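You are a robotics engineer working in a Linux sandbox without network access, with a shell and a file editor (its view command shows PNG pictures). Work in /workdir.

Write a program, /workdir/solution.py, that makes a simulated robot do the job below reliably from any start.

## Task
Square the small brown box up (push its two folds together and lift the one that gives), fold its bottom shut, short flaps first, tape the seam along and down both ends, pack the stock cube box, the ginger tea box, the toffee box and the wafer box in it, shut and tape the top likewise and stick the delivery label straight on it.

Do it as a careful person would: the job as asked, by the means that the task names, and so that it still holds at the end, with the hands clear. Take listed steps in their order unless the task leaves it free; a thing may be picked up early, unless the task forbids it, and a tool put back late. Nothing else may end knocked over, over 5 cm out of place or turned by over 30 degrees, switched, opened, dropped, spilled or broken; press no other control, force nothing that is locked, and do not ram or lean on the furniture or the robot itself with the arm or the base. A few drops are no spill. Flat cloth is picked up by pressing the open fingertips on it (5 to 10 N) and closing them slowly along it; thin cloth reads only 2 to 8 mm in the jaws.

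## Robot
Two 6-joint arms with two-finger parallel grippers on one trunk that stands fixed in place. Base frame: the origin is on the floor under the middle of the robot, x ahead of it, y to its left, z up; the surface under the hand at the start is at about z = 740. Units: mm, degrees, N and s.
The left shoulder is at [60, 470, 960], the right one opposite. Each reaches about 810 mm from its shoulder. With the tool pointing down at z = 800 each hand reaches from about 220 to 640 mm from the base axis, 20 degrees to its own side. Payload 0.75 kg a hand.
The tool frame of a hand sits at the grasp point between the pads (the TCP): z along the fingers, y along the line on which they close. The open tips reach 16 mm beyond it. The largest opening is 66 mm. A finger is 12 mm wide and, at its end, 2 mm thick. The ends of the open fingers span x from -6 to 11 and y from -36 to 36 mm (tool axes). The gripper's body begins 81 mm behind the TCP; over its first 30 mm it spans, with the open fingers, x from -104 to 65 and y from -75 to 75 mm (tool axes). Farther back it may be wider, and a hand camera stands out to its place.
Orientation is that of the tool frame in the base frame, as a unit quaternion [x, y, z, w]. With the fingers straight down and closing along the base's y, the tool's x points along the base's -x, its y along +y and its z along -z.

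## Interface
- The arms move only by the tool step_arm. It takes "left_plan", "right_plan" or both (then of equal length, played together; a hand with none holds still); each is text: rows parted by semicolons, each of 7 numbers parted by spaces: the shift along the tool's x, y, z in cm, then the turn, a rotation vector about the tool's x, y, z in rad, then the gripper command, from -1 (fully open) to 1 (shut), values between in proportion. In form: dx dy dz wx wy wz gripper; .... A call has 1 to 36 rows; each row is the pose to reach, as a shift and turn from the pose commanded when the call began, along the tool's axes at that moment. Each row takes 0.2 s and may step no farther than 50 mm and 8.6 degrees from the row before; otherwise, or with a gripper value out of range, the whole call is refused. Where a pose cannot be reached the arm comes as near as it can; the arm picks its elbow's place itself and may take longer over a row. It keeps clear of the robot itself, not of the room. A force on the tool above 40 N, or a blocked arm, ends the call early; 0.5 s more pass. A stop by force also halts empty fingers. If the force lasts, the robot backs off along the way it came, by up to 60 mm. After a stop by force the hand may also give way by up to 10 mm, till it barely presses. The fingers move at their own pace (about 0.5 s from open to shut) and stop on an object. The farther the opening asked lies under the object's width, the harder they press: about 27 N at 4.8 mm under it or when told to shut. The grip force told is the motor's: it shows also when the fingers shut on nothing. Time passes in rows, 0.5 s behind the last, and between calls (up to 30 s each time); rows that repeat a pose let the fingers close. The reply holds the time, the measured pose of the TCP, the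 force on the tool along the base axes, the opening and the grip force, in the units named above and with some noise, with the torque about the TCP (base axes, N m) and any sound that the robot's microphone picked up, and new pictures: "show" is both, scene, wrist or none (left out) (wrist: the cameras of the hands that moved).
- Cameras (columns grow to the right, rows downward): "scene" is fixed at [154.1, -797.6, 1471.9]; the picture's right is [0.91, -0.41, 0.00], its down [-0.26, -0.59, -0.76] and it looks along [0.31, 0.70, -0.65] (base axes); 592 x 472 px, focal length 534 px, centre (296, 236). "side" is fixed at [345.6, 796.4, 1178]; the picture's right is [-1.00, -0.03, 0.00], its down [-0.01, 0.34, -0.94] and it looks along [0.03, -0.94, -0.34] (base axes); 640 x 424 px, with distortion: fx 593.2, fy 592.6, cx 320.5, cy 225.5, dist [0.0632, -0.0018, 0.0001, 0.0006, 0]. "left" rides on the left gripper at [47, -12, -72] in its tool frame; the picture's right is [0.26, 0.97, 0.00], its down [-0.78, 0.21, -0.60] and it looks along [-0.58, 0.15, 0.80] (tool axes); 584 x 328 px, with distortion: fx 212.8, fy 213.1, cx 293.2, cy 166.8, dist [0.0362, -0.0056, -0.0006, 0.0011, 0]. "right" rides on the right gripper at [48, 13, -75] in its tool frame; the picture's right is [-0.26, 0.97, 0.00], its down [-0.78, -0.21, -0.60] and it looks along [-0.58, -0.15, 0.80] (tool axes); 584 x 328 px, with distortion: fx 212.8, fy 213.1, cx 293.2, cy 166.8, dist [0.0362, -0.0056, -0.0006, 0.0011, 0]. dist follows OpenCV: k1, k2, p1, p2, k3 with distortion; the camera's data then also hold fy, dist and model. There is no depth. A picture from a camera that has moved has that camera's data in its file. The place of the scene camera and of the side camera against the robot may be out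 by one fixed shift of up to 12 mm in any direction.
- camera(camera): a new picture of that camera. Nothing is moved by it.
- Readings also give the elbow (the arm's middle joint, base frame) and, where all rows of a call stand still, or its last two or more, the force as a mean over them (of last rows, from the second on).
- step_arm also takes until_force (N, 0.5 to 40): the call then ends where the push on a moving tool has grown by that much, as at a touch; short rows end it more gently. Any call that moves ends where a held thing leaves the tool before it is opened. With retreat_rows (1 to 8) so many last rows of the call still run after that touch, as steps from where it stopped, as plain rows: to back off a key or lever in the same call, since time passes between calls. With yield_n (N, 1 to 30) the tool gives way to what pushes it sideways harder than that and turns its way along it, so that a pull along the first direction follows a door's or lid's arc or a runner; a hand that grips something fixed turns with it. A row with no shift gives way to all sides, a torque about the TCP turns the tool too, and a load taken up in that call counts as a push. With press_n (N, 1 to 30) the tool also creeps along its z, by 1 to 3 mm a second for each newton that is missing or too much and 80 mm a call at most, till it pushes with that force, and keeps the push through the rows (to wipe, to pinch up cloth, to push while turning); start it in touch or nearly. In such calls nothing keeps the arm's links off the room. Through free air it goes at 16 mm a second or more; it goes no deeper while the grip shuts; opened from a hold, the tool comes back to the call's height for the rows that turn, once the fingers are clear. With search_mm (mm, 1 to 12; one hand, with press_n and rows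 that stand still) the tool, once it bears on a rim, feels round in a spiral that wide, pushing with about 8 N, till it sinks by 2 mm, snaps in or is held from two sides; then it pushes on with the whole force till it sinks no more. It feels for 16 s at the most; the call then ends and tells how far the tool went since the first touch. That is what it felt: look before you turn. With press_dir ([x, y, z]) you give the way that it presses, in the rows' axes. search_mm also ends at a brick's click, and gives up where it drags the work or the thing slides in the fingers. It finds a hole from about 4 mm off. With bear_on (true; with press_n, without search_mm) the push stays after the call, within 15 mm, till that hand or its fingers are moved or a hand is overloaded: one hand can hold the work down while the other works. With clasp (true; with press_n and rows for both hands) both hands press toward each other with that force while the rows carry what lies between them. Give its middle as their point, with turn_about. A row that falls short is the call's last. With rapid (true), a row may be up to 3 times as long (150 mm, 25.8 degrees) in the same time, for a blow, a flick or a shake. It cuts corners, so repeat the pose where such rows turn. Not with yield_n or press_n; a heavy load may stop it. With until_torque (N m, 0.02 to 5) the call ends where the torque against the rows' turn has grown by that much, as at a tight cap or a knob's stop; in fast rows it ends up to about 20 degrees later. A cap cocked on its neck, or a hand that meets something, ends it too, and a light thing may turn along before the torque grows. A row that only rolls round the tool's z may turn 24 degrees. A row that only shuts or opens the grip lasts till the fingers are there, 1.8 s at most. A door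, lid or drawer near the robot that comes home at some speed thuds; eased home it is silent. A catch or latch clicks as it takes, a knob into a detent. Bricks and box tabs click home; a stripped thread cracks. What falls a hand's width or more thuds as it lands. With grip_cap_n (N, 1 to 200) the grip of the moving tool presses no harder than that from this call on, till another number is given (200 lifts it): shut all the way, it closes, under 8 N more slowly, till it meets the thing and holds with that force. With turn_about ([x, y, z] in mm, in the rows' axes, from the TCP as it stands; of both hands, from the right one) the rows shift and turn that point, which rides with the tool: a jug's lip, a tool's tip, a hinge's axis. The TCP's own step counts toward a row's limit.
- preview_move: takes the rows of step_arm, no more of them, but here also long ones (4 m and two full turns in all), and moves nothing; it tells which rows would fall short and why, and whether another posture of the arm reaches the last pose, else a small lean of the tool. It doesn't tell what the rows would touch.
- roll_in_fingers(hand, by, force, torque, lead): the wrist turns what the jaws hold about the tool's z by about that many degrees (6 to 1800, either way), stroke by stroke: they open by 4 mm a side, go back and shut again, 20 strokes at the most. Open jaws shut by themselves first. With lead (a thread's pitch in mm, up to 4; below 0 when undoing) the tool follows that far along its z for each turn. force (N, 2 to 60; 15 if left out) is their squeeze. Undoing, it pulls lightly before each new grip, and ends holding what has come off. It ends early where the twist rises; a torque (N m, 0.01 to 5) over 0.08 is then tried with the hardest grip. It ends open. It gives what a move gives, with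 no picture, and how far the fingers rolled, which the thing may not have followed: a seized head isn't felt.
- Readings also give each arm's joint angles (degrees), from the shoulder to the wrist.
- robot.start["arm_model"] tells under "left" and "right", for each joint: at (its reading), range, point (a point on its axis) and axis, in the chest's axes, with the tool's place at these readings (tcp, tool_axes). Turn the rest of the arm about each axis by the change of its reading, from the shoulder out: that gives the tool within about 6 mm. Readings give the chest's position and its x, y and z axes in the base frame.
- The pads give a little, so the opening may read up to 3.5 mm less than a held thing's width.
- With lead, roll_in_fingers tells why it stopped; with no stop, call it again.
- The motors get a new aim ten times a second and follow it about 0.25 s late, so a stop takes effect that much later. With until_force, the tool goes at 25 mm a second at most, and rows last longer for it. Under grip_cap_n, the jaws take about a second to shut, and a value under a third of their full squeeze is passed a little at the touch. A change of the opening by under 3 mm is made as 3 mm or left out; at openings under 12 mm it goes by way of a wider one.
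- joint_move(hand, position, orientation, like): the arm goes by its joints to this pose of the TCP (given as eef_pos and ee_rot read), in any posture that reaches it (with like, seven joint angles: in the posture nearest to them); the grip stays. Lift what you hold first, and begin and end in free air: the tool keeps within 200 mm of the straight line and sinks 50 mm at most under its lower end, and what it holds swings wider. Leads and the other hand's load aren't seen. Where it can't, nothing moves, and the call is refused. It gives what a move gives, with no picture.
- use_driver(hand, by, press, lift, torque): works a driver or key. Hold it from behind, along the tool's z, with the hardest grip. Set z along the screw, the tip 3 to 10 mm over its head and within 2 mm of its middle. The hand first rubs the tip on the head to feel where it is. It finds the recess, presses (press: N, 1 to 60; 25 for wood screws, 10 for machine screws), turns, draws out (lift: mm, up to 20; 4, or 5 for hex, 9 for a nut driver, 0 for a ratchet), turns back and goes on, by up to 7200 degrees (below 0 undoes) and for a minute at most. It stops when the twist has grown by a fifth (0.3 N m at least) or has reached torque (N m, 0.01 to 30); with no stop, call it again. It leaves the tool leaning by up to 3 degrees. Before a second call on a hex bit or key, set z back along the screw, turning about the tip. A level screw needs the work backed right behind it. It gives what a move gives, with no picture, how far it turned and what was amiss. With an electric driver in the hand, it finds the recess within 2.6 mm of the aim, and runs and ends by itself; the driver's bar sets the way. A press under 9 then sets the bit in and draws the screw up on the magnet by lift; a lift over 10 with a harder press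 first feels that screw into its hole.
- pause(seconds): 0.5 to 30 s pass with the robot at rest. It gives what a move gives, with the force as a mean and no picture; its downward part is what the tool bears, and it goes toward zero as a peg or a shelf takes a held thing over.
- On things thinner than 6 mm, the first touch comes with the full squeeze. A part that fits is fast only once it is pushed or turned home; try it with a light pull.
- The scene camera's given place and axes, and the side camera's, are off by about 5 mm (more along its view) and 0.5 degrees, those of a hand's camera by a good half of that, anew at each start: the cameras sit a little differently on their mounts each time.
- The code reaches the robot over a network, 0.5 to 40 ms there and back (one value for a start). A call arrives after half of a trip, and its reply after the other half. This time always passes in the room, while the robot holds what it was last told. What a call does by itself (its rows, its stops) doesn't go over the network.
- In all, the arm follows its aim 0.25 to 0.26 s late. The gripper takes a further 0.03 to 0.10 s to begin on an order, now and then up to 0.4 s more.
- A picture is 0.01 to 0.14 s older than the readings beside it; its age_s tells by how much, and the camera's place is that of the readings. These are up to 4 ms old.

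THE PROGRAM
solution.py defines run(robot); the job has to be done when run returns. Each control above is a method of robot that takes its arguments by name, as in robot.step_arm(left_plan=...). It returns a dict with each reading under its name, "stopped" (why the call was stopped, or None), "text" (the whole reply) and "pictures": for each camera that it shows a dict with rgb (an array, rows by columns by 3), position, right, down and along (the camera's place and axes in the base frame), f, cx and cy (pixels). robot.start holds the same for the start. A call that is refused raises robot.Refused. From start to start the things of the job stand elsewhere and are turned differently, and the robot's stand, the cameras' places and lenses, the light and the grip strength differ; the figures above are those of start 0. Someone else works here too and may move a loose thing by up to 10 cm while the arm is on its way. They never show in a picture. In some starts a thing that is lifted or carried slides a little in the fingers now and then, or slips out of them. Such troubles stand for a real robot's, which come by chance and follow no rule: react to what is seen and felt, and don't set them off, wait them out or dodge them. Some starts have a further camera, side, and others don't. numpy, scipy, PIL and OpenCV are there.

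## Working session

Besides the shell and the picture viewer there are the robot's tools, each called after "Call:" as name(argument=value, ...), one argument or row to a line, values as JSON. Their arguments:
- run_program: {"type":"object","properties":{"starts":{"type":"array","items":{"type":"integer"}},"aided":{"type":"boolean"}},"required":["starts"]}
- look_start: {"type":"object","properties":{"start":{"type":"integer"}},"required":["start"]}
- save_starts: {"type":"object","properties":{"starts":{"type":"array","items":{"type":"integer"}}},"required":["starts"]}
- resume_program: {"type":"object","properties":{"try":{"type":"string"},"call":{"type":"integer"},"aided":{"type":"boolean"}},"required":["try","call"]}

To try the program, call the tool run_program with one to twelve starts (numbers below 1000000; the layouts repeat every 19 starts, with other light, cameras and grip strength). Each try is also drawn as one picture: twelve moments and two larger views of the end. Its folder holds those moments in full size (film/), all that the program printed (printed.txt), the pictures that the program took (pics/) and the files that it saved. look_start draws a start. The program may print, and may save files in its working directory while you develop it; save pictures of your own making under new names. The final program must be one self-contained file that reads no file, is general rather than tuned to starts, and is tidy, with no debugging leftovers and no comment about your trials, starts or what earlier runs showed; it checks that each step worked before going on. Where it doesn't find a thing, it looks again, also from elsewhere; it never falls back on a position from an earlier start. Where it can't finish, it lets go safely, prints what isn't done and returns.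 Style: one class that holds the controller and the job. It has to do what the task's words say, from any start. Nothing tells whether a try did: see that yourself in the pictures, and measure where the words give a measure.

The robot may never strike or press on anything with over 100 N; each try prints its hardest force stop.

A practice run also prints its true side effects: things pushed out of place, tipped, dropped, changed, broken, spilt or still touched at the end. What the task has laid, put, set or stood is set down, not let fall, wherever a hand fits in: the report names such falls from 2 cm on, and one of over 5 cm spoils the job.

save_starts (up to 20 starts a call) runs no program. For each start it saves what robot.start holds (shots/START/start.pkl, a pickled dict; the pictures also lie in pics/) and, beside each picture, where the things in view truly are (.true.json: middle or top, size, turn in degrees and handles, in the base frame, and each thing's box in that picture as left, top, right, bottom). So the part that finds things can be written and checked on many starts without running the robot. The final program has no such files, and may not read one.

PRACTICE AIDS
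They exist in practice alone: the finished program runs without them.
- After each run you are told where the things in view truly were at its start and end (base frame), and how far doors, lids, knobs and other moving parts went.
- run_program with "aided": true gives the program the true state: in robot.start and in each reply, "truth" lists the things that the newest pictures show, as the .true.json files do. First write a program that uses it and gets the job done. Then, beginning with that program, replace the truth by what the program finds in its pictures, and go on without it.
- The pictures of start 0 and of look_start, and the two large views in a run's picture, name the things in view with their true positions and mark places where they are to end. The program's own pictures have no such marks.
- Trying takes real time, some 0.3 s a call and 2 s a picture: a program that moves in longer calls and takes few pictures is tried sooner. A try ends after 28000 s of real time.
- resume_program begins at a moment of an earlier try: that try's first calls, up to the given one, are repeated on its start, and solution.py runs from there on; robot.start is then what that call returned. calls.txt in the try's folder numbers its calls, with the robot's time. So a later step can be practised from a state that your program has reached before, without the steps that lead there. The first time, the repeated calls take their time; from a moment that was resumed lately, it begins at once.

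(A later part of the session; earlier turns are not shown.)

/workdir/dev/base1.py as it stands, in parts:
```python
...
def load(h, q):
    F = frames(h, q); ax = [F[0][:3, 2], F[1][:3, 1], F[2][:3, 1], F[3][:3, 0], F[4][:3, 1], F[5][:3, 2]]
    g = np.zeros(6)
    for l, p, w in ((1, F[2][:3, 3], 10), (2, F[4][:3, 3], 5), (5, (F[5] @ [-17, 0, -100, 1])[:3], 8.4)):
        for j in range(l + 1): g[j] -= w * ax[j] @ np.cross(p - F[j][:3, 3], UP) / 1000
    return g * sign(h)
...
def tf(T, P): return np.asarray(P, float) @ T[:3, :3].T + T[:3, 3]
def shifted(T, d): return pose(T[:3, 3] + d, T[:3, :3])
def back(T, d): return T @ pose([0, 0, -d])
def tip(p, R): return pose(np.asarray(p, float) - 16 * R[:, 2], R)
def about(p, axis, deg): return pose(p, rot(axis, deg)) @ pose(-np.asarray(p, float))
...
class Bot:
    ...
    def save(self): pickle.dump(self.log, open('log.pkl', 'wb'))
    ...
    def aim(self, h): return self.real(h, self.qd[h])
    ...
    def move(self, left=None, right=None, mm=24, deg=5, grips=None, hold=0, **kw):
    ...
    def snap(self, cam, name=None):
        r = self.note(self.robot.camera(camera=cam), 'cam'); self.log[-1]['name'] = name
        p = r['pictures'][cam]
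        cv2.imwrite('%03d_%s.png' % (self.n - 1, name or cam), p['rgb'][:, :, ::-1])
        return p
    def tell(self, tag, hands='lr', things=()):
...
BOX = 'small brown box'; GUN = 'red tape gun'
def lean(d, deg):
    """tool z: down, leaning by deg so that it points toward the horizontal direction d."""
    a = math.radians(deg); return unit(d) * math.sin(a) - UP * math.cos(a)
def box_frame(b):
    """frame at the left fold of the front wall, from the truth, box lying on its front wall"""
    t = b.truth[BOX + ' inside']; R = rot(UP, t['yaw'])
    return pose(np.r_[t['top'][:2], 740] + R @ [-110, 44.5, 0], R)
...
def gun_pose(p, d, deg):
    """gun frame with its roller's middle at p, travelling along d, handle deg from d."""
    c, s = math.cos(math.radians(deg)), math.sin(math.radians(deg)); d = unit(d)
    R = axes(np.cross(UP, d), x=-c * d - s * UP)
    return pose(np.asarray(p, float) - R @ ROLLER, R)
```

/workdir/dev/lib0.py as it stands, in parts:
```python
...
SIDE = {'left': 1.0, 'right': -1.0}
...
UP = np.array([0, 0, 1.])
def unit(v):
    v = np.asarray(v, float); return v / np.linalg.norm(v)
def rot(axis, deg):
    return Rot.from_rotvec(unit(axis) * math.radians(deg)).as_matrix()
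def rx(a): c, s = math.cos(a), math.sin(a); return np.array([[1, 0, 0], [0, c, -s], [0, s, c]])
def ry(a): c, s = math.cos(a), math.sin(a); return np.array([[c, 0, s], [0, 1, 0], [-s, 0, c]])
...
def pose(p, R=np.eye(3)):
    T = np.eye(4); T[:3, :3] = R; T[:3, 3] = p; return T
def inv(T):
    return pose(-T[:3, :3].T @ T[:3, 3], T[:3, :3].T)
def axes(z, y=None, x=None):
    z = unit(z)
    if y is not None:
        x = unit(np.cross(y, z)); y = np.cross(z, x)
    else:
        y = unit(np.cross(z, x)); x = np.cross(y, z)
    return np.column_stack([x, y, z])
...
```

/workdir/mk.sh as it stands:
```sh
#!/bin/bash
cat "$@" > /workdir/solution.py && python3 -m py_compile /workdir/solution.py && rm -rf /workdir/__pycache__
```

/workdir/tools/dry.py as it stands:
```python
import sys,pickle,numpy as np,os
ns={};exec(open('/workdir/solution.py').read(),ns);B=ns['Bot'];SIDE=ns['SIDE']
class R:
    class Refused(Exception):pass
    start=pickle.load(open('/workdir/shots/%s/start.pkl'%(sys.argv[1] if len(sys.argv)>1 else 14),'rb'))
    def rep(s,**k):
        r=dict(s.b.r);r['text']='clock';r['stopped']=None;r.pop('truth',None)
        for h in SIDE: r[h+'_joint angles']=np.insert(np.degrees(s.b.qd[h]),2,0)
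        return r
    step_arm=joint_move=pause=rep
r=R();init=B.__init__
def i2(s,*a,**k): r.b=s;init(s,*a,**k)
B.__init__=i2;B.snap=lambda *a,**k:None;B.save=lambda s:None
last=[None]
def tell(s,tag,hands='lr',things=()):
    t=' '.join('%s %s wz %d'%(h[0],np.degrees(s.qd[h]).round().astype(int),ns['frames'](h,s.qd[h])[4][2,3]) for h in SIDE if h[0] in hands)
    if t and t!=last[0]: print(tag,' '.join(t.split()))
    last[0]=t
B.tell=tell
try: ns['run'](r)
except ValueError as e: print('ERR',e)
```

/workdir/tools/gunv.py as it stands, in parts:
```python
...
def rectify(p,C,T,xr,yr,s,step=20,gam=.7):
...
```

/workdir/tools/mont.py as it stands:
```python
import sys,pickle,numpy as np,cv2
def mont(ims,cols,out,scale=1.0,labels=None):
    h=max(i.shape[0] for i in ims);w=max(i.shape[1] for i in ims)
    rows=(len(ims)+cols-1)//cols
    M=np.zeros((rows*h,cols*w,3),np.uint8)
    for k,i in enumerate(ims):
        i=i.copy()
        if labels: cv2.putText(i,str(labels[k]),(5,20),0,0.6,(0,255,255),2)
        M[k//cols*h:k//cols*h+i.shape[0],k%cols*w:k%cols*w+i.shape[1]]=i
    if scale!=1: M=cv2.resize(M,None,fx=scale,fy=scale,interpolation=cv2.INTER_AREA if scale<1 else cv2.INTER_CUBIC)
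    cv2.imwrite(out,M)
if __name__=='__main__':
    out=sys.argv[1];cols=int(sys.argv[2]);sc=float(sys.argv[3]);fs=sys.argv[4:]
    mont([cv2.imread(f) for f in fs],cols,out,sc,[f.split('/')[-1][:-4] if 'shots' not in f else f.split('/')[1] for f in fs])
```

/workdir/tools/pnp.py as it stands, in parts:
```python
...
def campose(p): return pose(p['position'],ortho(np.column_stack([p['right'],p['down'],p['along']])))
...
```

Call:
resume_program(
  try="014_start14",
  call=11,
  aided=true,
)

```text
start 14: the program ran to its end; ended at 41 s after 21 calls; force stops 0; side effects: order gun is still touched; picture: runs/015_start14/film.png
truly, at the start (base frame, mm): small brown box middle [390.0, -75.0, 742.0], turned -90.0 degrees; stock cube box middle [315.0, 94.0, 755.0], turned -118.0 degrees; small brown box inside top [345.0, -75.0, 818.0], turned -90.0 degrees; ginger tea box middle [398.0, 232.0, 760.0], turned 8.0 degrees; toffee box middle [455.0, 147.0, 756.0], turned -86.0 degrees; wafer box middle [436.0, 321.0, 759.0], turned 7.0 degrees; delivery label middle [545.0, 180.0, 815.0], turned -90.0 degrees; label feeder middle [571.0, 180.0, 777.0], turned -90.0 degrees; small brown box left bottom flap middle [305.0, -40.0, 748.0], turned to 0.0 degrees (shut 90.0, open 0.0); small brown box front bottom flap middle [301.0, -75.0, 742.0], turned to 0.0 degrees (shut 90.0, open 0.0); small brown box left wall middle [390.0, -40.0, 748.0], turned to 2.0 degrees (shut 90.0, open 0.0); small brown box back bottom flap middle [301.0, -225.0, 751.0], turned to 0.0 degrees (shut 90.0, open 0.0); small brown box back wall middle [390.0, -225.0, 751.0], turned to 178.0 degrees (shut 90.0, open 0.0); small brown box right bottom flap middle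 [305.0, -260.0, 744.0], turned to -0.0 degrees (shut 90.0, open 0.0); small brown box left top flap middle [475.0, -40.0, 748.0], turned to 0.0 degrees (shut 90.0, open 0.0); small brown box front top flap middle [479.0, -75.0, 742.0], turned to 0.0 degrees (shut 90.0, open 0.0)
truly, at the end (base frame, mm): stock cube box middle [315.0, 94.0, 755.0], turned -118.0 degrees; small brown box inside top [345.0, -78.0, 822.0], turned -90.0 degrees; ginger tea box middle [398.0, 232.0, 760.0], turned 8.0 degrees; toffee box middle [455.0, 147.0, 756.0], turned -86.0 degrees; wafer box middle [436.0, 321.0, 759.0], turned 7.0 degrees; delivery label middle [545.0, 180.0, 815.0], turned -90.0 degrees; red tape gun middle [362.0, -215.0, 914.0], turned -143.0 degrees; small brown box front bottom flap middle [301.0, -75.0, 746.0], turned to 0.0 degrees (shut 90.0, open 0.0); small brown box back bottom flap middle [301.0, -225.0, 749.0], turned to 0.2 degrees (shut 90.0, open 0.0); small brown box left bottom flap middle [305.0, -40.0, 753.0], turned to 0.0 degrees (shut 90.0, open 0.0); small brown box back wall middle [390.0, -225.0, 749.0], turned to 178.0 degrees (shut 90.0, open 0.0); small brown box right bottom flap middle [305.0, -260.0, 742.0], turned to 0.1 degrees (shut 90.0, open 0.0); small brown box left wall middle [390.0, -40.0, 753.0], turned to 2.0 degrees (shut 90.0, open 0.0); small brown box right wall middle [390.0, -260.0, 742.0], turned to 2.0 degrees (shut 90.0, open 0.0); small brown box front top flap middle [479.0, -75.0, 746.0], turned to -0.0 degrees (shut 90.0, open 0.0); small brown box back top flap middle [479.0, -225.0, 749.0], turned to 0.0 degrees (shut 90.0, open 0.0)
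truly, parts that move: small brown box left bottom flap turns from 90 (shut) to 0 (open) degrees: 0 at the start, 0 to 0 on the way, 0 at the end; small brown box front bottom flap turns from 90 (shut) to 0 (open) degrees: 0 at the start, 0 to 0 on the way, 0 at the end; small brown box left wall turns from 90 (shut) to 0 (open) degrees: 2 at the start, 2 to 2 on the way, 2 at the end; small brown box back bottom flap turns from 90 (shut) to 0 (open) degrees: 0 at the start, 0 to 0.2 on the way, 0.2 at the end; small brown box back wall turns from 90 (shut) to 0 (open) degrees: 178 at the start, 178 to 178 on the way, 178 at the end; small brown box right bottom flap turns from 90 (shut) to 0 (open) degrees: -0 at the start, -0 to 0.1 on the way, 0.1 at the end; small brown box left top flap turns from 90 (shut) to 0 (open) degrees: 0 at the start, 0 to 0 on the way, 0 at the end; small brown box front top flap turns from 90 (shut) to 0 (open) degrees: 0 at the start, 0 to 0 on the way, -0 at the end
14 lean t=19 | R [ 456 -474 1044] e[-0.6 -1.9 -7.8] F[ 4 0 -2] w21.8 | lw 2 | red t [ 513 -448 959] y9 t58 [ 467 -474 1039]
16 back t=22 | R [ 457 -472 1048] e[-0.3 0.3 -3. ] F[-4 -1 -6] w21.8 | lw 2 | red t [ 464 -456 945] y-3 t88 [ 463 -472 1038]
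18 hang t=27 | R [ 346 -245 1030] e[-0.2 -1.1 -2.6] F[-4 -3 -6] w21.8 | bw 178 rw 2 | red t [ 312 -263 930] y-148 t88 [ 338 -243 1019]
gun should be [ 322.7 -267.8  949.8]
21 down 20 t=31 | R [ 345 -244 1012] e[-1. 0.1 -0.9] F[ 0 1 -2] w21.8 | lw 2 | red t [ 312 -263 911] y-146 t88 [ 337 -242 1001]
22 down 10 t=32 | R [ 346 -243 1010] e[-0.5 0.5 7.1] F[ 0 0 20] w21.8 | lw 2 | red t [ 312 -263 911] y-145 t88 [ 337 -242 1000]
23 down 5 t=34 | R [ 347 -243 1010] e[ 0.4 1.2 12. ] F[ 2 1 29] w21.8 | bbf 0 lw 2 rbf 0 | red t [ 313 -262 911] y-145 t88 [ 339 -241 1000]
24 down 0 t=35 | R [ 348 -243 1010] e[ 2. 1.2 17.1] F[ 3 1 33] w21.8 | bbf 0 lw 2 rbf 0 | red t [ 314 -262 911] y-146 t88 [ 340 -241 1000]
26 pull 10 t=36 | R [ 354 -238 1009] e[ 0.3 -1.5 15.9] F[-4 -3 18] w22.1 | bbf 0 lw 2 rbf 0 | red t [ 318 -259 912] y-145 t88 [ 346 -236 999]
27 pull 20 t=37 | R [ 361 -231 1008] e[ 0.6 -1.7 14.7] F[-4 -4 17] w22.4 | bbf 0 lw 2 rbf 0 | red t [ 323 -254 912] y-144 t88 [ 353 -229 999]
28 pull 40 t=39 | R [ 374 -219 1007] e[-0.6 -3.4 13.8] F[-5 -5 18] w22.7 | bbf 0 lw 2 rbf 0 | red t [ 334 -244 913] y-143 t88 [ 366 -217 998]
29 pull 80 t=41 | R [ 402 -191 1008] e[-1. -3.7 15.3] F[-6 -6 17] w22.7 | bbf 0 lw 2 rbf 0 | red t [ 362 -215 914] y-143 t88 [ 393 -188 999]
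```

```bash
cd /workdir && R=runs/015_start14; python3 tools/mont.py view/a.png 2 1.3 $R/020_left.png $R/025_left.png $R/031_left.png $R/030_right.png
```

```text
(no output)
```

View /workdir/view/a.png

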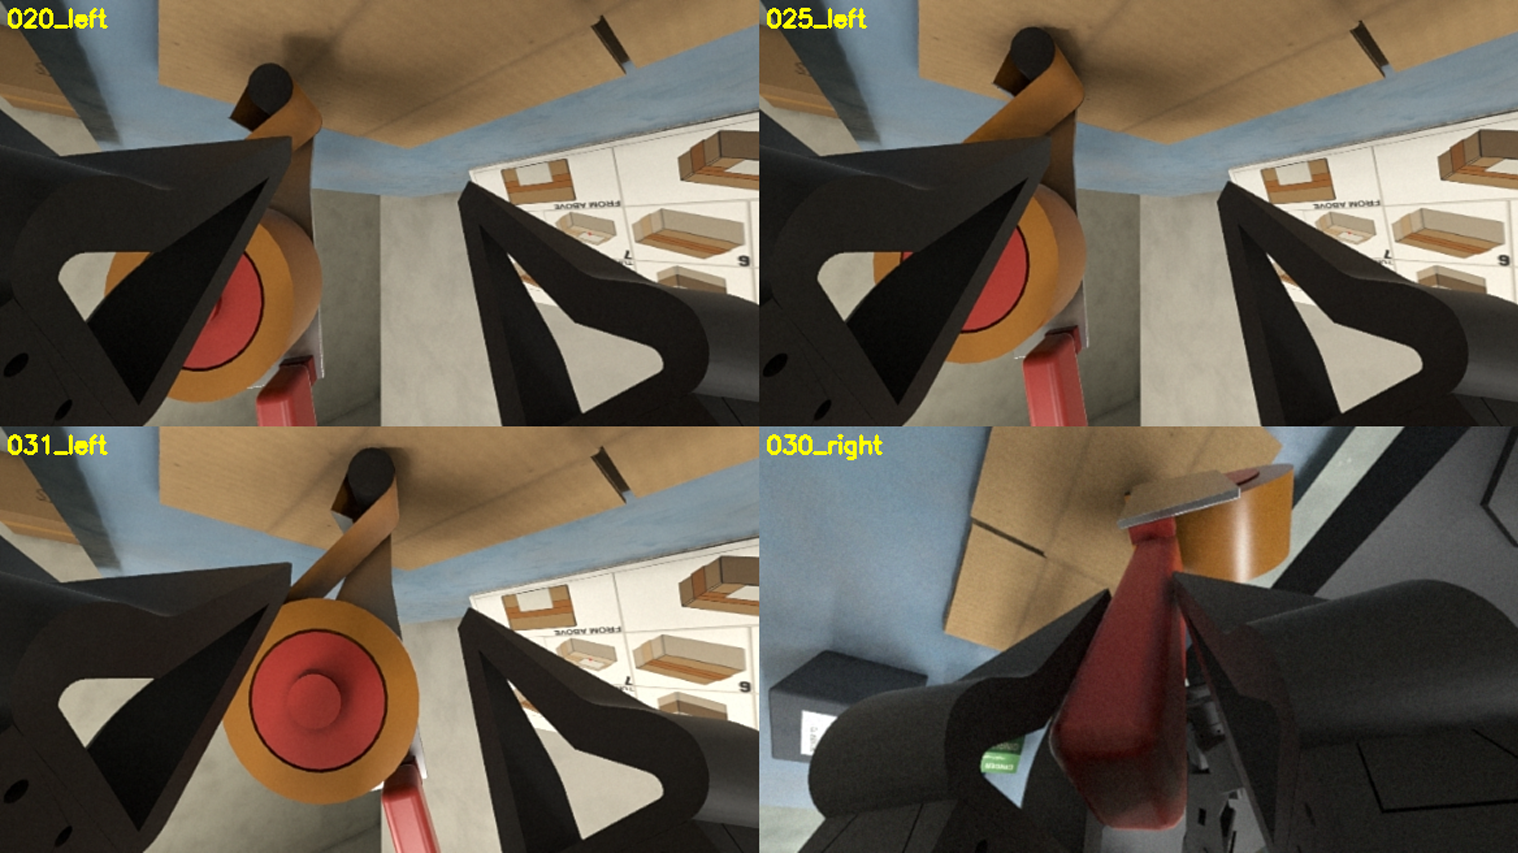

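```bash
cd /workdir && cat tools/gunv.py | head -30; sed -n 1,30p tools/pnp.py; python3 - <<'EOF'
import cv2,numpy as np
R='runs/015_start14/'
o=[]
for f,(x,y) in (('020_left',(210,70)),('025_left',(215,50)),('031_left',(285,50))):
    im=cv2.imread(R+f+'.png')[y-50:y+60,x-50:x+50][::-1,::-1]
    im=(255*(im/255.)**.6).astype(np.uint8)
    o.append(cv2.resize(im,None,fx=5,fy=5,interpolation=cv2.INTER_CUBIC))
o2=[]
for f,(x,y) in (('006_gun_top3',(215,50)),('008_gun_a',(235,70)),('014_gun_b',(335,150))):
    im=cv2.imread('runs/003_start4/'+f+'.png')[y-50:y+60,x-50:x+50]
    im=(255*(im/255.)**.6).astype(np.uint8)
    o2.append(cv2.resize(im,None,fx=5,fy=5,interpolation=cv2.INTER_CUBIC))
cv2.imwrite('view/a.png',np.vstack([np.hstack(o),np.hstack(o2)]))
EOF
```

```text
import sys; sys.path.insert(0,'tools')
from pnp import *
exec(open('dev/base1.py').read())
def truecam(l,h,s):
    c=CAL[s][h];q=np.radians(np.delete(l['state'][h+'_joint angles'],2));C0=campose(l['r']['pictures'][h]);q=ik(h,C0@inv(CAM[h]),q)
    return shifted(fk(h,q+np.radians(c[0])),c[1])@pose(c[2][:3])@CAM[h]@pose([0,0,0],Rot.from_rotvec(c[2][3:],degrees=True).as_matrix())
def rectify(p,C,T,xr,yr,s,step=20,gam=.7):
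    a,b=np.meshgrid(np.arange(xr[0],xr[1],1/s),np.arange(yr[1],yr[0],-1/s));P=np.stack([a,b,0*a],-1)
    u=proj(p,C,tf(T,P.reshape(-1,3))).reshape(a.shape+(2,)).astype(np.float32)
    im=cv2.remap((255*(p['rgb'][:,:,::-1]/255.)**gam).astype(np.uint8),u[...,0],u[...,1],cv2.INTER_CUBIC)
    for g in range(-1000,1001,step):
        x=int((g-xr[0])*s);y=int((yr[1]-g)*s)
        if 0<=x<im.shape[1]: im[::4,x]=(0,255,0);cv2.putText(im,str(g),(x-10,im.shape[0]-4),0,.4,(0,0,255))
        if 0<=y<im.shape[0]: im[y,::4]=(0,255,0);cv2.putText(im,str(g),(0,y+4),0,.4,(0,0,255))
    return im
if __name__=='__main__':
    L=pickle.load(open('runs/003_start4/log.pkl','rb'));ims=[]
    for n,z in ((4,794),(6,794),(4,784),(2,742)):
        l=L[n];ims.append(rectify(l['r']['pictures']['right'],truecam(l,'right',4),pose([417,-492,z]),(-170,170),(-80,80),2.6))
    mont(ims,2,'view/a.png')
import sys,pickle; sys.path.insert(0,'dev'); sys.path.insert(0,'tools')
from lib0 import *
from scipy.optimize import least_squares
from scipy.ndimage import map_coordinates
from mont import mont
np.set_printoptions(precision=2,suppress=True,linewidth=170)
def campose(p): return pose(p['position'],ortho(np.column_stack([p['right'],p['down'],p['along']])))
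def proj(p,C,X):
    P=(np.atleast_2d(X)-C[:3,3])@C[:3,:3]; z=np.maximum(P[:,2],5); x=P[:,0]/z;y=P[:,1]/z
    k1,k2,p1,p2,_=p.get('dist',[0]*5); r=np.minimum(x*x+y*y,4); s=1+k1*r+k2*r*r
    return np.c_[p['f']*(x*s+2*p1*x*y+p2*(r+2*x*x))+p['cx']-.5,p.get('fy',p['f'])*(y*s+p1*(r+2*y*y)+2*p2*x*y)+p['cy']-.5]
def rays(p,C,uv):
    K=np.array([[p['f'],0,p['cx']-.5],[0,p.get('fy',p['f']),p['cy']-.5],[0,0,1]])
    x=cv2.undistortPoints(np.array(uv,float).reshape(-1,1,2),K,np.array(p.get('dist',[0.]*5),float)).reshape(-1,2)
    return np.c_[x,np.ones(len(x))]@C[:3,:3].T
def onz(p,C,uv,z):
    d=rays(p,C,uv);return C[:3,3]+d*((z-C[2,3])/d[:,2])[:,None]
def bump(C,x): return pose(C[:3,3]+x[:3],Rot.from_rotvec(x[3:]/300).as_matrix()@C[:3,:3])
def flat_edges(d):
    x0,x1,a,b,x2,x3=d
    E=[([x0,a,7.2],[x0,52,7.2]),([x0,-52,7.2],[x0,-a,7.2]),([x0+8,-a,7.4],[146,-a,12.2]),([154,-b,12.5],[x1,-b,12.5]),([x1,-b,12.5],[x1,-53,12.5]),([x1,53,12.5],[x1,b,12.5]),([x3,-47,12.5],[x3,47,12.5]),([x1,b,12.5],[154,b,12.5]),([146,a,12.2],[x0+8,a,7.4])]
    P=[];D=[];I=[]
    for k,((A,B),n) in enumerate(zip(E,[8,8,16,24,8,8,10,24,16])):
        A,B=np.array(A),np.array(B);s=(np.arange(n)+.7)/(n+.4)
        P.append(A+s[:,None]*(B-A));D.append(np.tile(unit(B-A),(n,1)));I+= [k]*n
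    return np.vstack(P),np.vstack(D),np.array(I)
D0=np.array([1,368,124,128,0,370.])
def tf(T,P): return np.asarray(P)@T[:3,:3].T+T[:3,3]
def search(p,C,P,Dv,feat,free,w):
    u=proj(p,C,P);t=proj(p,C,P+Dv)-u;t/=np.linalg.norm(t,axis=1)[:,None];n=np.c_[-t[:,1],t[:,0]]
```

View /workdir/view/a.png

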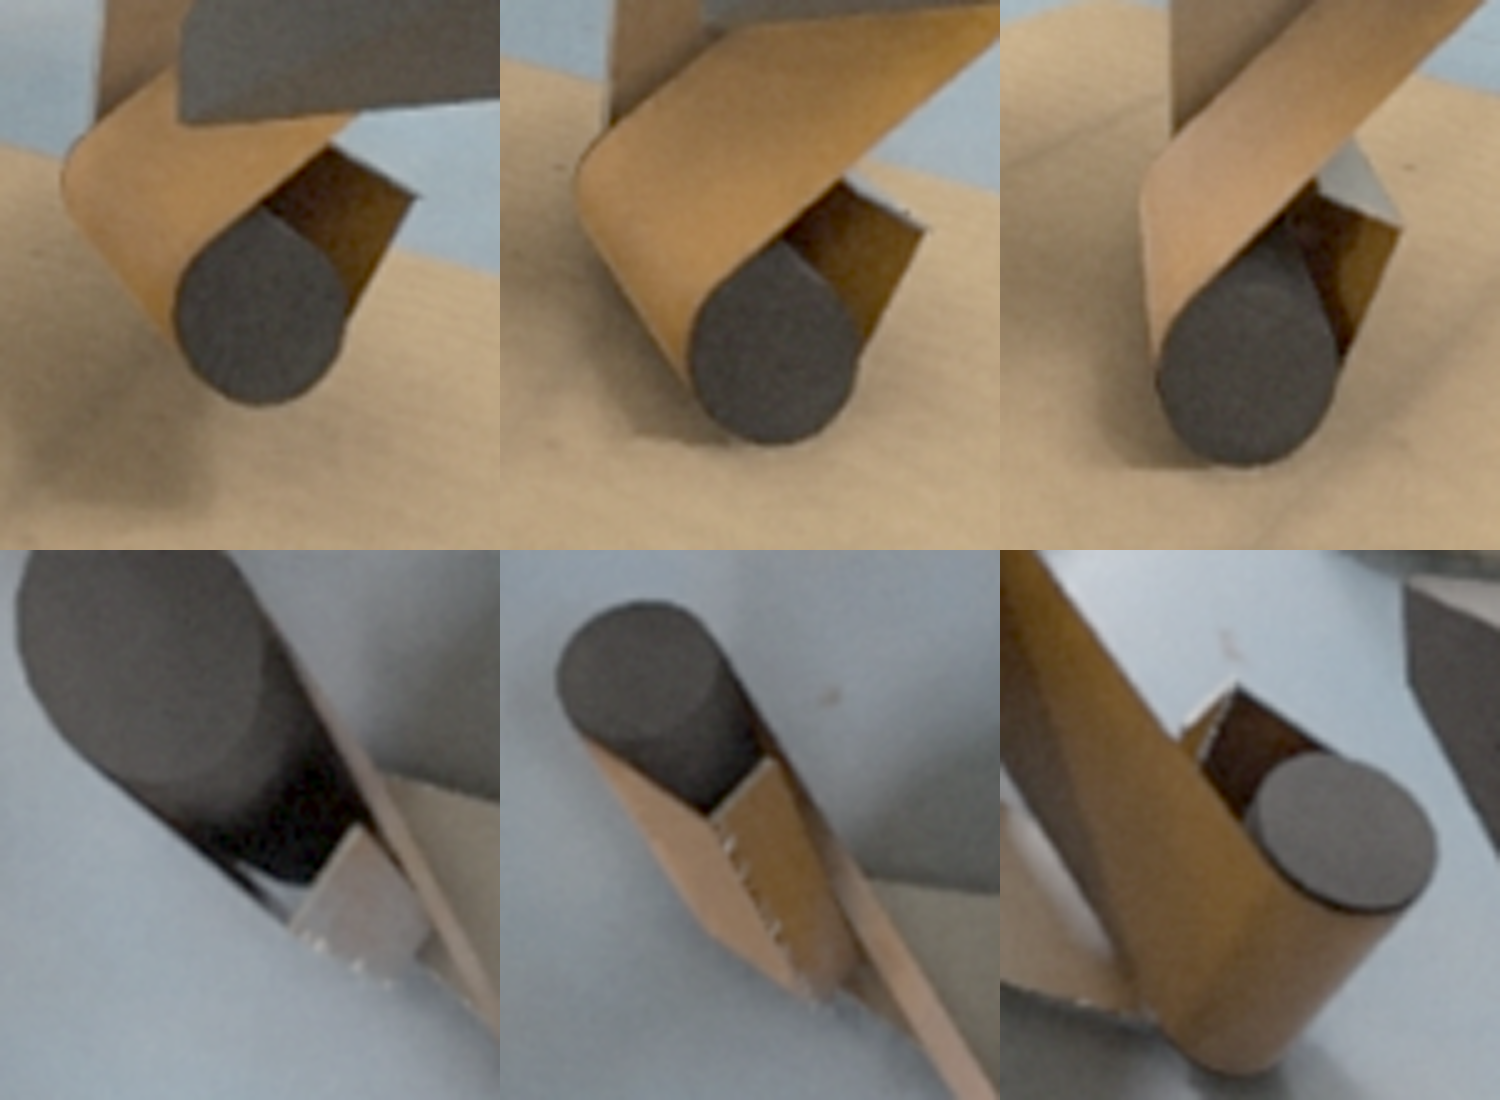

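```bash
cd /workdir && cat > exp/e9.py <<'EOF'
def run(robot):
    b = Bot(robot, 14, ('015_start14', 16))
    H = pose([-104, -18, -5], axes([1, 0, 0], [0, 1, 0]) @ ry(math.radians(2)))
    try:
        d = unit([.64, -.77, 0]); p = np.array([370, -160, 752.5 + 12.5])
        P = lambda s, z, a, t=0: about(p + s * d, d, t) @ gun_pose(p + s * d + z * UP, d, a) @ H
        for a in (45, 65, 100, 122):
            b.move(None, P(0, 30, a)); b.move(None, P(0, -1, a), mm=8, hold=2); b.tell('down %d' % a, 'r', [GUN])
            b.move(None, [P(0, -1, a, 3), P(0, -1, a, -3), P(0, -1, a, 0)], deg=1)
            b.move(None, P(60, -1, a), mm=6, hold=2); b.tell('pull', 'r', [GUN])
            b.move(None, P(60, 40, a), mm=10); b.snap('side')
        b.snap('scene')
    finally: b.save()
EOF
./mk.sh dev/lib0.py dev/base1.py exp/e9.py && python3 tools/dry.py 14
```

```text
down 45 r [ 10 32 74 37 98 -31] wz 1101
pull r [ 4 39 61 35 106 -32] wz 1101
down 65 r [ 25 18 81 23 88 -16] wz 1180
pull r [ 18 22 75 22 93 -21] wz 1180
down 100 r [59 20 75 -9 88 22] wz 1197
pull r [ 52 16 80 -10 85 15] wz 1197
down 122 r [ 75 37 60 -25 101 37] wz 1125
pull r [ 69 30 72 -27 94 34] wz 1125
```

Call:
resume_program(
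  try="015_start14",
  call=16,
  aided=true,
)

```text
start 14: the program ran to its end; ended at 70 s after 25 calls; force stops 0; side effects: order gun is still touched; picture: runs/016_start14/film.png
truly, at the start (base frame, mm): small brown box middle [390.0, -75.0, 742.0], turned -90.0 degrees; stock cube box middle [315.0, 94.0, 755.0], turned -118.0 degrees; small brown box inside top [345.0, -75.0, 818.0], turned -90.0 degrees; ginger tea box middle [398.0, 232.0, 760.0], turned 8.0 degrees; toffee box middle [455.0, 147.0, 756.0], turned -86.0 degrees; wafer box middle [436.0, 321.0, 759.0], turned 7.0 degrees; delivery label middle [545.0, 180.0, 815.0], turned -90.0 degrees; label feeder middle [571.0, 180.0, 777.0], turned -90.0 degrees; small brown box left bottom flap middle [305.0, -40.0, 748.0], turned to 0.0 degrees (shut 90.0, open 0.0); small brown box front bottom flap middle [301.0, -75.0, 742.0], turned to 0.0 degrees (shut 90.0, open 0.0); small brown box left wall middle [390.0, -40.0, 748.0], turned to 2.0 degrees (shut 90.0, open 0.0); small brown box back bottom flap middle [301.0, -225.0, 751.0], turned to 0.0 degrees (shut 90.0, open 0.0); small brown box back wall middle [390.0, -225.0, 751.0], turned to 178.0 degrees (shut 90.0, open 0.0); small brown box right bottom flap middle [305.0, -260.0, 744.0], turned to -0.0 degrees (shut 90.0, open 0.0); small brown box left top flap middle [475.0, -40.0, 748.0], turned to 0.0 degrees (shut 90.0, open 0.0); small brown box front top flap middle [479.0, -75.0, 742.0], turned to 0.0 degrees (shut 90.0, open 0.0)
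truly, at the end (base frame, mm): small brown box middle [390.0, -75.0, 742.0], turned -90.0 degrees; stock cube box middle [315.0, 94.0, 755.0], turned -118.0 degrees; small brown box inside top [345.0, -75.0, 818.0], turned -90.0 degrees; ginger tea box middle [398.0, 232.0, 760.0], turned 8.0 degrees; toffee box middle [455.0, 147.0, 756.0], turned -86.0 degrees; wafer box middle [436.0, 321.0, 759.0], turned 7.0 degrees; delivery label middle [545.0, 180.0, 815.0], turned -90.0 degrees; red tape gun middle [333.0, -120.0, 889.0], turned -52.0 degrees; small brown box left bottom flap middle [305.0, -40.0, 748.0], turned to 0.0 degrees (shut 90.0, open 0.0); small brown box front bottom flap middle [301.0, -75.0, 742.0], turned to 0.0 degrees (shut 90.0, open 0.0); small brown box left wall middle [390.0, -40.0, 748.0], turned to 2.0 degrees (shut 90.0, open 0.0); small brown box back bottom flap middle [301.0, -225.0, 751.0], turned to 0.0 degrees (shut 90.0, open 0.0); small brown box back wall middle [390.0, -225.0, 751.0], turned to 178.0 degrees (shut 90.0, open 0.0); small brown box right bottom flap middle [305.0, -260.0, 744.0], turned to -0.0 degrees (shut 90.0, open 0.0); small brown box left top flap middle [475.0, -40.0, 748.0], turned to 0.0 degrees (shut 90.0, open 0.0); small brown box front top flap middle [479.0, -75.0, 742.0], turned to 0.0 degrees (shut 90.0, open 0.0)
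truly, parts that move: small brown box left bottom flap turns from 90 (shut) to 0 (open) degrees: 0 at the start, 0 to 0 on the way, 0 at the end; small brown box front bottom flap turns from 90 (shut) to 0 (open) degrees: 0 at the start, 0 to 0 on the way, 0 at the end; small brown box left wall turns from 90 (shut) to 0 (open) degrees: 2 at the start, 2 to 2 on the way, 2 at the end; small brown box back bottom flap turns from 90 (shut) to 0 (open) degrees: 0 at the start, 0 to 0 on the way, 0 at the end; small brown box back wall turns from 90 (shut) to 0 (open) degrees: 178 at the start, 178 to 178 on the way, 178 at the end; small brown box right bottom flap turns from 90 (shut) to 0 (open) degrees: -0 at the start, -0 to -0 on the way, -0 at the end; small brown box left top flap turns from 90 (shut) to 0 (open) degrees: 0 at the start, 0 to 0 on the way, 0 at the end; small brown box front top flap turns from 90 (shut) to 0 (open) degrees: 0 at the start, 0 to 0 on the way, 0 at the end
18 down 45 t=26 | R [ 462 -280 962] e[-0.5 -0.2 3. ] F[1 0 5] w21.8 | bw 178 rw 2 | red t [ 412 -211 901] y129 t90 [ 462 -271 955]
20 pull t=32 | R [ 500 -327 959] e[-1.5 -0.9 -0.6] F[-6 0 -2] w21.8 | bw 178 rw 2 | red t [ 449 -257 899] y129 t90 [ 500 -318 952]
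24 down 65 t=38 | R [ 413 -221 1001] e[-1.1 0.5 2.3] F[ 4 0 12] w21.8 | bw 178 rw 2 | red t [ 380 -172 914] y129 t90 [ 414 -215 992]
26 pull t=44 | R [ 454 -268 1001] e[ 0.9 -0.3 1.9] F[-5 -1 -1] w21.8 | bw 178 rw 2 | red t [ 420 -219 914] y129 t90 [ 455 -261 992]
30 down 100 t=50 | R [ 319 -107 1000] e[ 0. 0.5 -0.3] F[0 1 6] w21.8 | lw 2 | red t [ 325 -107 893] y-50 t90 [ 324 -106 988]
32 pull t=56 | R [ 357 -153 997] e[-0.4 0.2 -2.9] F[ 3 5 -2] w21.8 | lw 2 | red t [ 364 -154 891] y-51 t90 [ 362 -152 986]
36 down 122 t=62 | R [265 -43 954] e[-1.5 0.1 -1.2] F[ 0 1 -2] w21.8 | lw 2 | red t [295 -74 856] y-51 t90 [272 -46 943]
38 pull t=68 | R [305 -90 952] e[-0.1 -1. -3.6] F[ 2 7 -2] w21.8 | lw 2 | red t [ 335 -121 854] y-51 t90 [312 -92 942]
```

```bash
cd /workdir && R=runs/016_start14; python3 tools/mont.py view/a.png 2 1.0 $R/040_side.png $R/041_scene.png; python3 - <<'EOF'
import cv2,numpy as np
im=cv2.imread('/workdir/runs/003_start4/020_board.png');a=cv2.imread('/workdir/view/a.png')
im=cv2.resize(im,(a.shape[1],int(a.shape[1]*im.shape[0]/im.shape[1])),interpolation=cv2.INTER_CUBIC)
cv2.imwrite('/workdir/view/a.png',np.vstack([a,im]))
EOF
```

```text
(no output)
```

View /workdir/view/a.png

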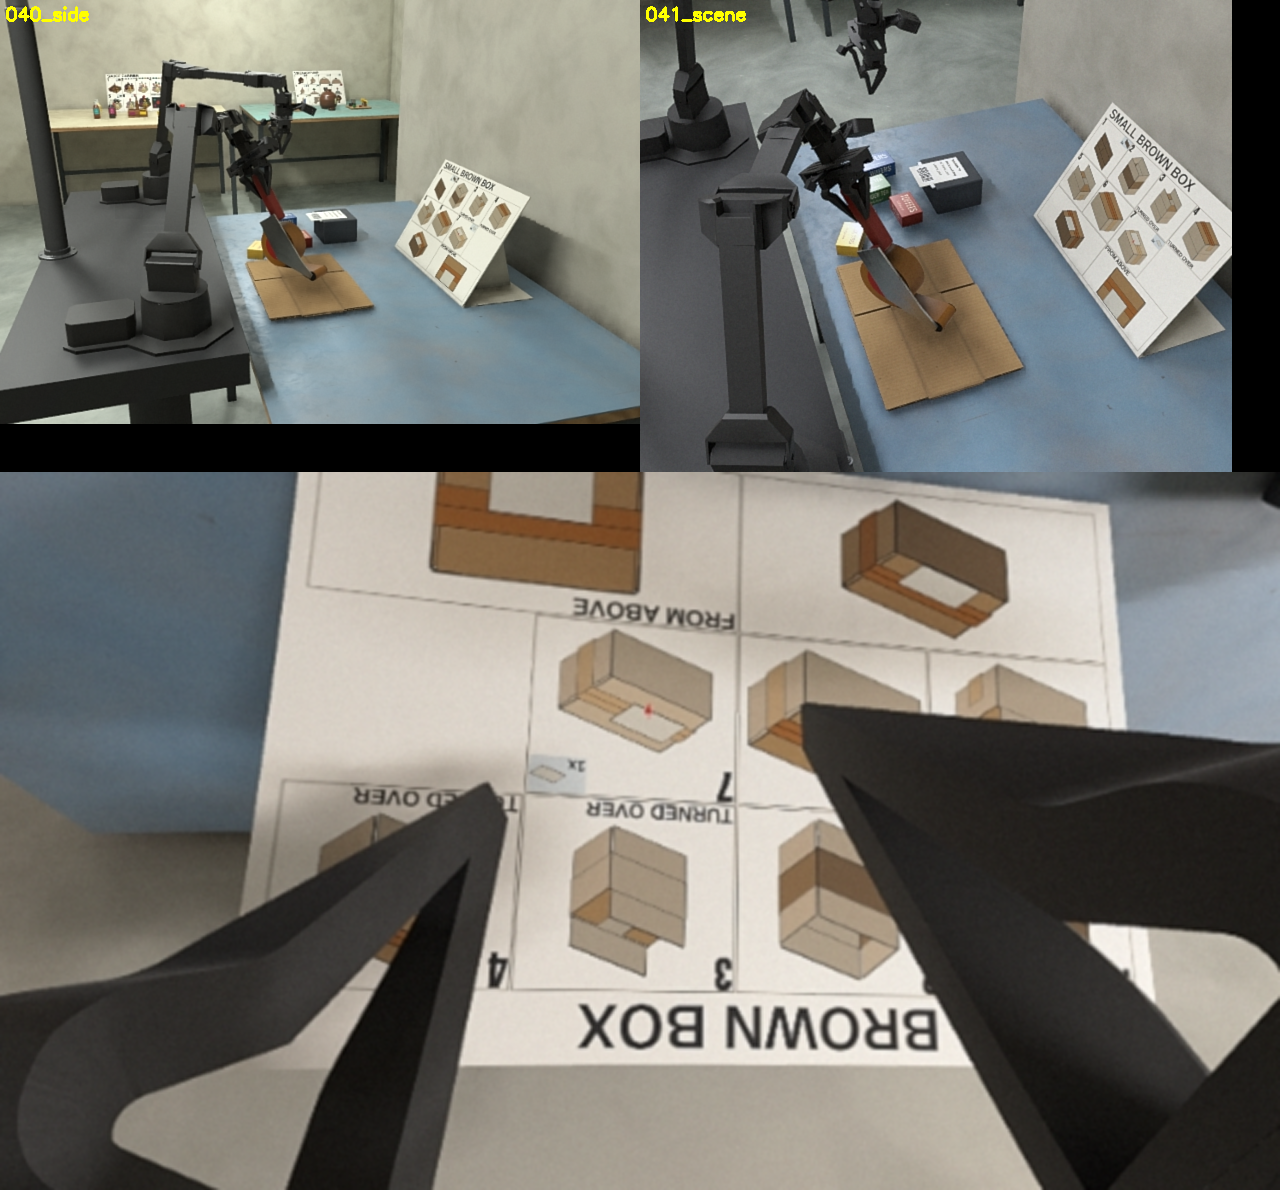

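```bash
cd /workdir
cat > tools/lay.py <<'EOF'
import sys,glob; sys.path.insert(0,'tools')
from gunv import *
def truth(s):
    T={}
    for f in glob.glob('shots/%d/pics/*.true.json'%s):
        for t in [v for v in json.load(open(f)).values() if isinstance(v,list)][0]: T[t['name']]=t
    return T
if __name__=='__main__':
  ims=[]
  for s in range(19):
    st=pickle.load(open('shots/%d/start.pkl'%s,'rb'));p=st['pictures']['scene'];k=.3
    W=pose([0,0,740],rot(UP,-90))
    im=rectify(p,campose(p),W,(-520,760),(60,900),k,step=200,gam=.9)
    px=lambda P:np.c_[(-P[:,1]+520)*k,(900-P[:,0])*k].astype(np.int32)
    for n,t in truth(s).items():
        if 'size' in t and 'centre' in t:
            a,b=t['size'][0]/2,t['size'][1]/2;c=np.array([[-a,-b,0],[a,-b,0],[a,b,0],[-a,b,0]])
            if n==BOX:c=np.array([[-110,-127,0],[260,-127,0],[260,127,0],[-110,127,0]])
            cv2.polylines(im,[px(tf(pose(t['centre'],rot(UP,t['yaw'])),c))],True,(0,0,255),1)
    cv2.putText(im,str(s),(5,20),0,.7,(0,255,255),2);ims.append(im)
  mont(ims,4,'view/a.png')
EOF
python3 tools/lay.py
```

```text
(no output)
```

View /workdir/view/a.png

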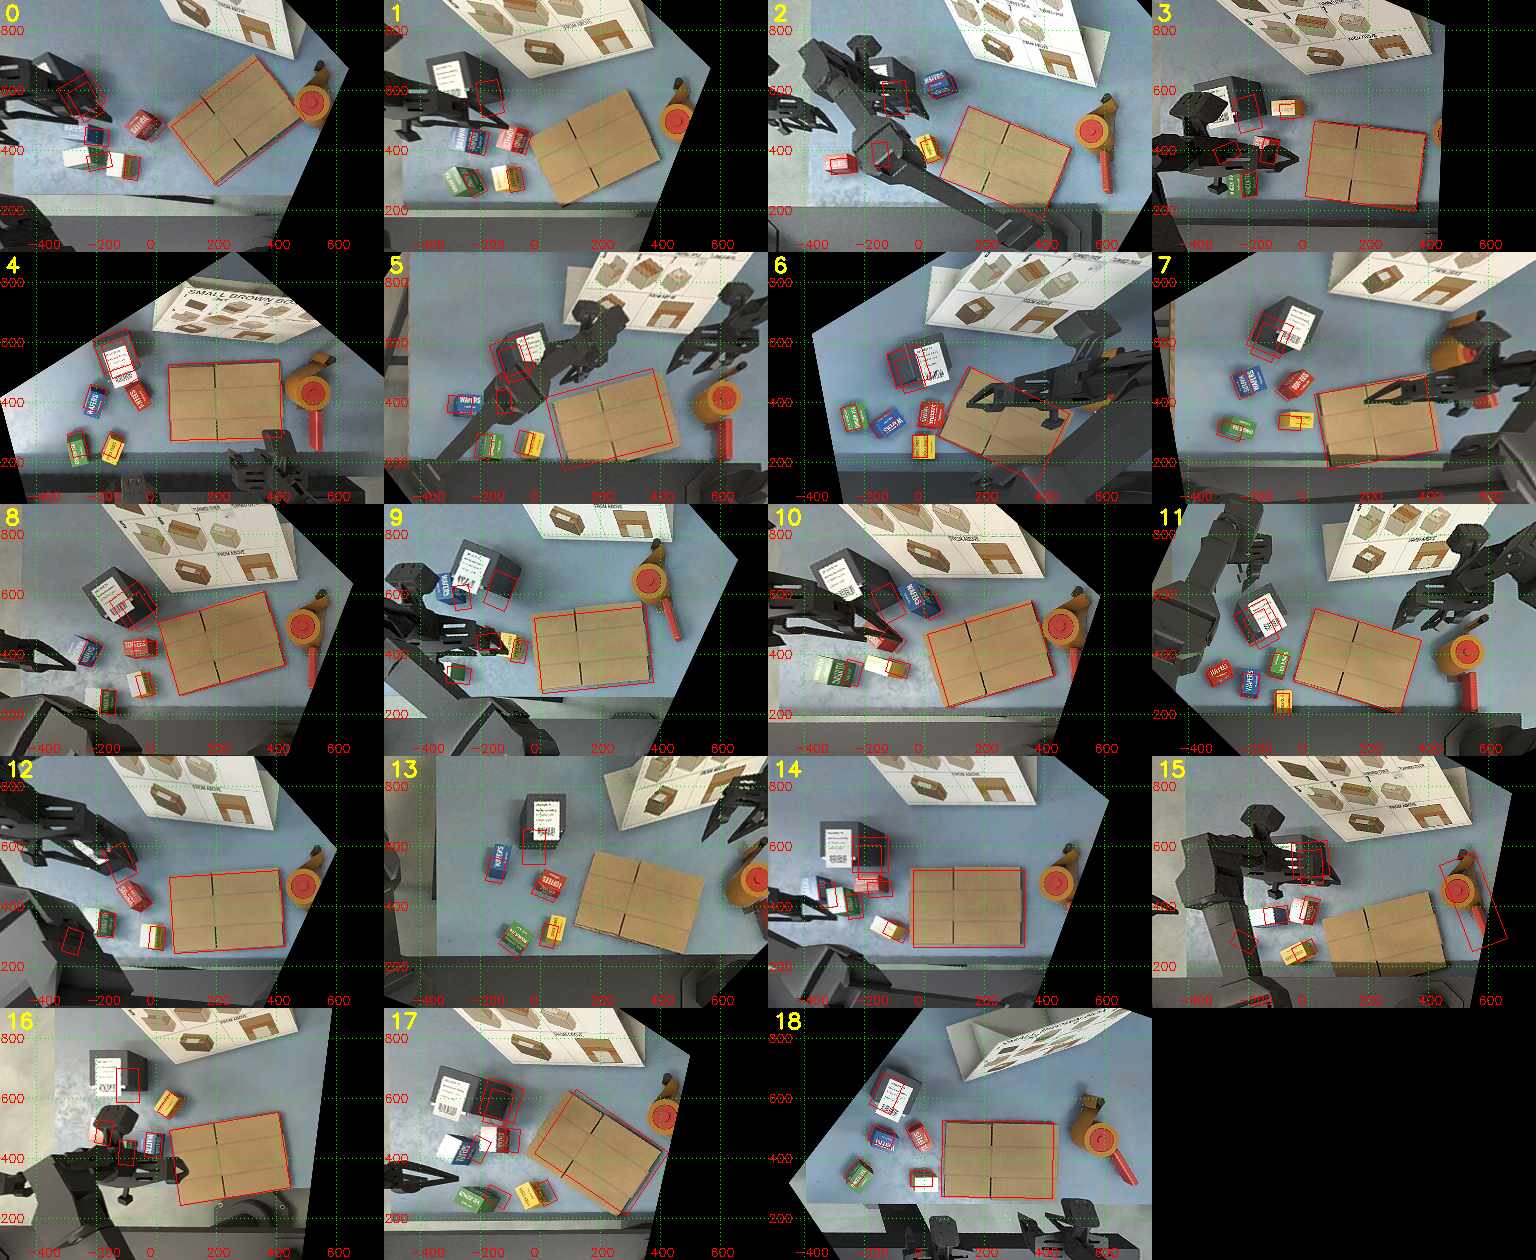

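```bash
cd /workdir && cat >> dev/base1.py <<'EOF'
def boxT(b, fresh=2):
    """box frame from the truth: origin in the middle, X left->right, Y to the top flaps, Z front->back"""
    M = {'front': (0, 0, -76.75), 'back': (0, 0, 76.75), 'left': (-111.75, 0, 0), 'right': (111.75, 0, 0)}; A = []; P = []
    last = max(t['n'] for t in b.truth.values())
    for n, t in b.truth.items():
        w = n.split()[3:]
        if not n.startswith(BOX) or t['n'] < last - fresh + 1 or w == ['inside']: continue
        if not w: A.append(M['front']); P.append(t['centre'])
        elif w[1] == 'wall': A.append(M[w[0]]); P.append(t['centre'])
        else: A.append(np.add(M[w[0]], [0, (51 if w[0] in ('front', 'back') else 47) * (1 if w[1] == 'top' else -1), 0])); P.append(t['pivot'])
    A, P = np.array(A, float), np.array(P, float)
    R = Rot.align_vectors(P - P.mean(0), A - A.mean(0))[0].as_matrix()
    return pose(P.mean(0) - R @ A.mean(0), R)
EOF
cat > exp/e10.py <<'EOF'
def run(robot):
    b = Bot(robot, 14, ('009_start14', 29))
    B = box_frame(b); X, Y = B[:3, 0], B[:3, 1]
    try:
        b.tell('start')
        def F(a, r=55):
            s, c = math.sin(math.radians(a)), math.cos(math.radians(a))
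            p = np.array([-2, -47, 85]) + r * np.array([s, -c, 0]) + 5 * np.array([-c, -s, 0])
            return tip(tf(B, p), axes(lean(X + .7 * Y, 68), x=-UP))
        b.move(shifted(b.aim('left'), -20 * X + 60 * UP), grips={'left': 1})
        b.move(shifted(F(-20), -20 * X)); b.tell('flap')
        b.move([F(k) for k in range(-10, 101, 10)]); b.snap('scene'); b.tell('fold')
        b.move(back(b.aim('left'), 110)); b.tell('off')
        b.move(None, shifted(b.aim('right'), X * 30 + UP * 15), mm=6); b.snap('scene'); b.snap('side'); b.tell('free')
        T0 = boxT(b); print(T0)
        T0 = pose(T0[:3, 3], B[:3, :3])
        def C(T, h, gap, beta):
            s = SIDE[h]; a = math.radians(beta)
            return T @ tip([-s * (113.5 + gap + 5 * abs(math.sin(a))), 0, -s * 20], axes([s * math.cos(a), 0, -math.sin(a)], x=[0, 0, -1]))
        both = lambda *a: [C(a[0], h, *a[1:]) for h in SIDE]
        b.move(*both(T0, 20, 38)); b.tell('near')
        b.move(*both(T0, -8, 38), mm=4); b.snap('scene'); b.tell('clasp')
        T1 = shifted(T0, [0, -60, 110]); b.move(*both(T1, -8, 25), mm=12); b.snap('scene'); b.tell('lift')
        T2 = T1 @ pose([0, 0, 0], rx(-math.pi / 2)); b.move(*both(T2, -8, -10), deg=4); b.snap('scene'); b.snap('side'); b.tell('turn')
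        print(inv(T2) @ boxT(b))
        T3 = T2.copy(); T3[2, 3] = 740 + 127; b.move(*both(T3, -8, -10), mm=8); b.snap('scene'); b.tell('down')
        b.move(*both(T3, 30, -10), mm=5); b.snap('scene'); b.snap('side'); b.tell('open'); print(boxT(b))
    finally: b.save()
EOF
./mk.sh dev/lib0.py dev/base1.py exp/e10.py && python3 tools/dry.py 14 | grep -v '\[\[\|^ \['
```

```text
start l [ 36 14 96 39 51 -73] wz 1132 r [ 31 13 110 29 46 -76] wz 1076
ERR flip left [  42.2    5.1  126.6   93.    21.5 -113.3] [  44.9    7.3  131.4  123.7   21.3 -140.6]
```

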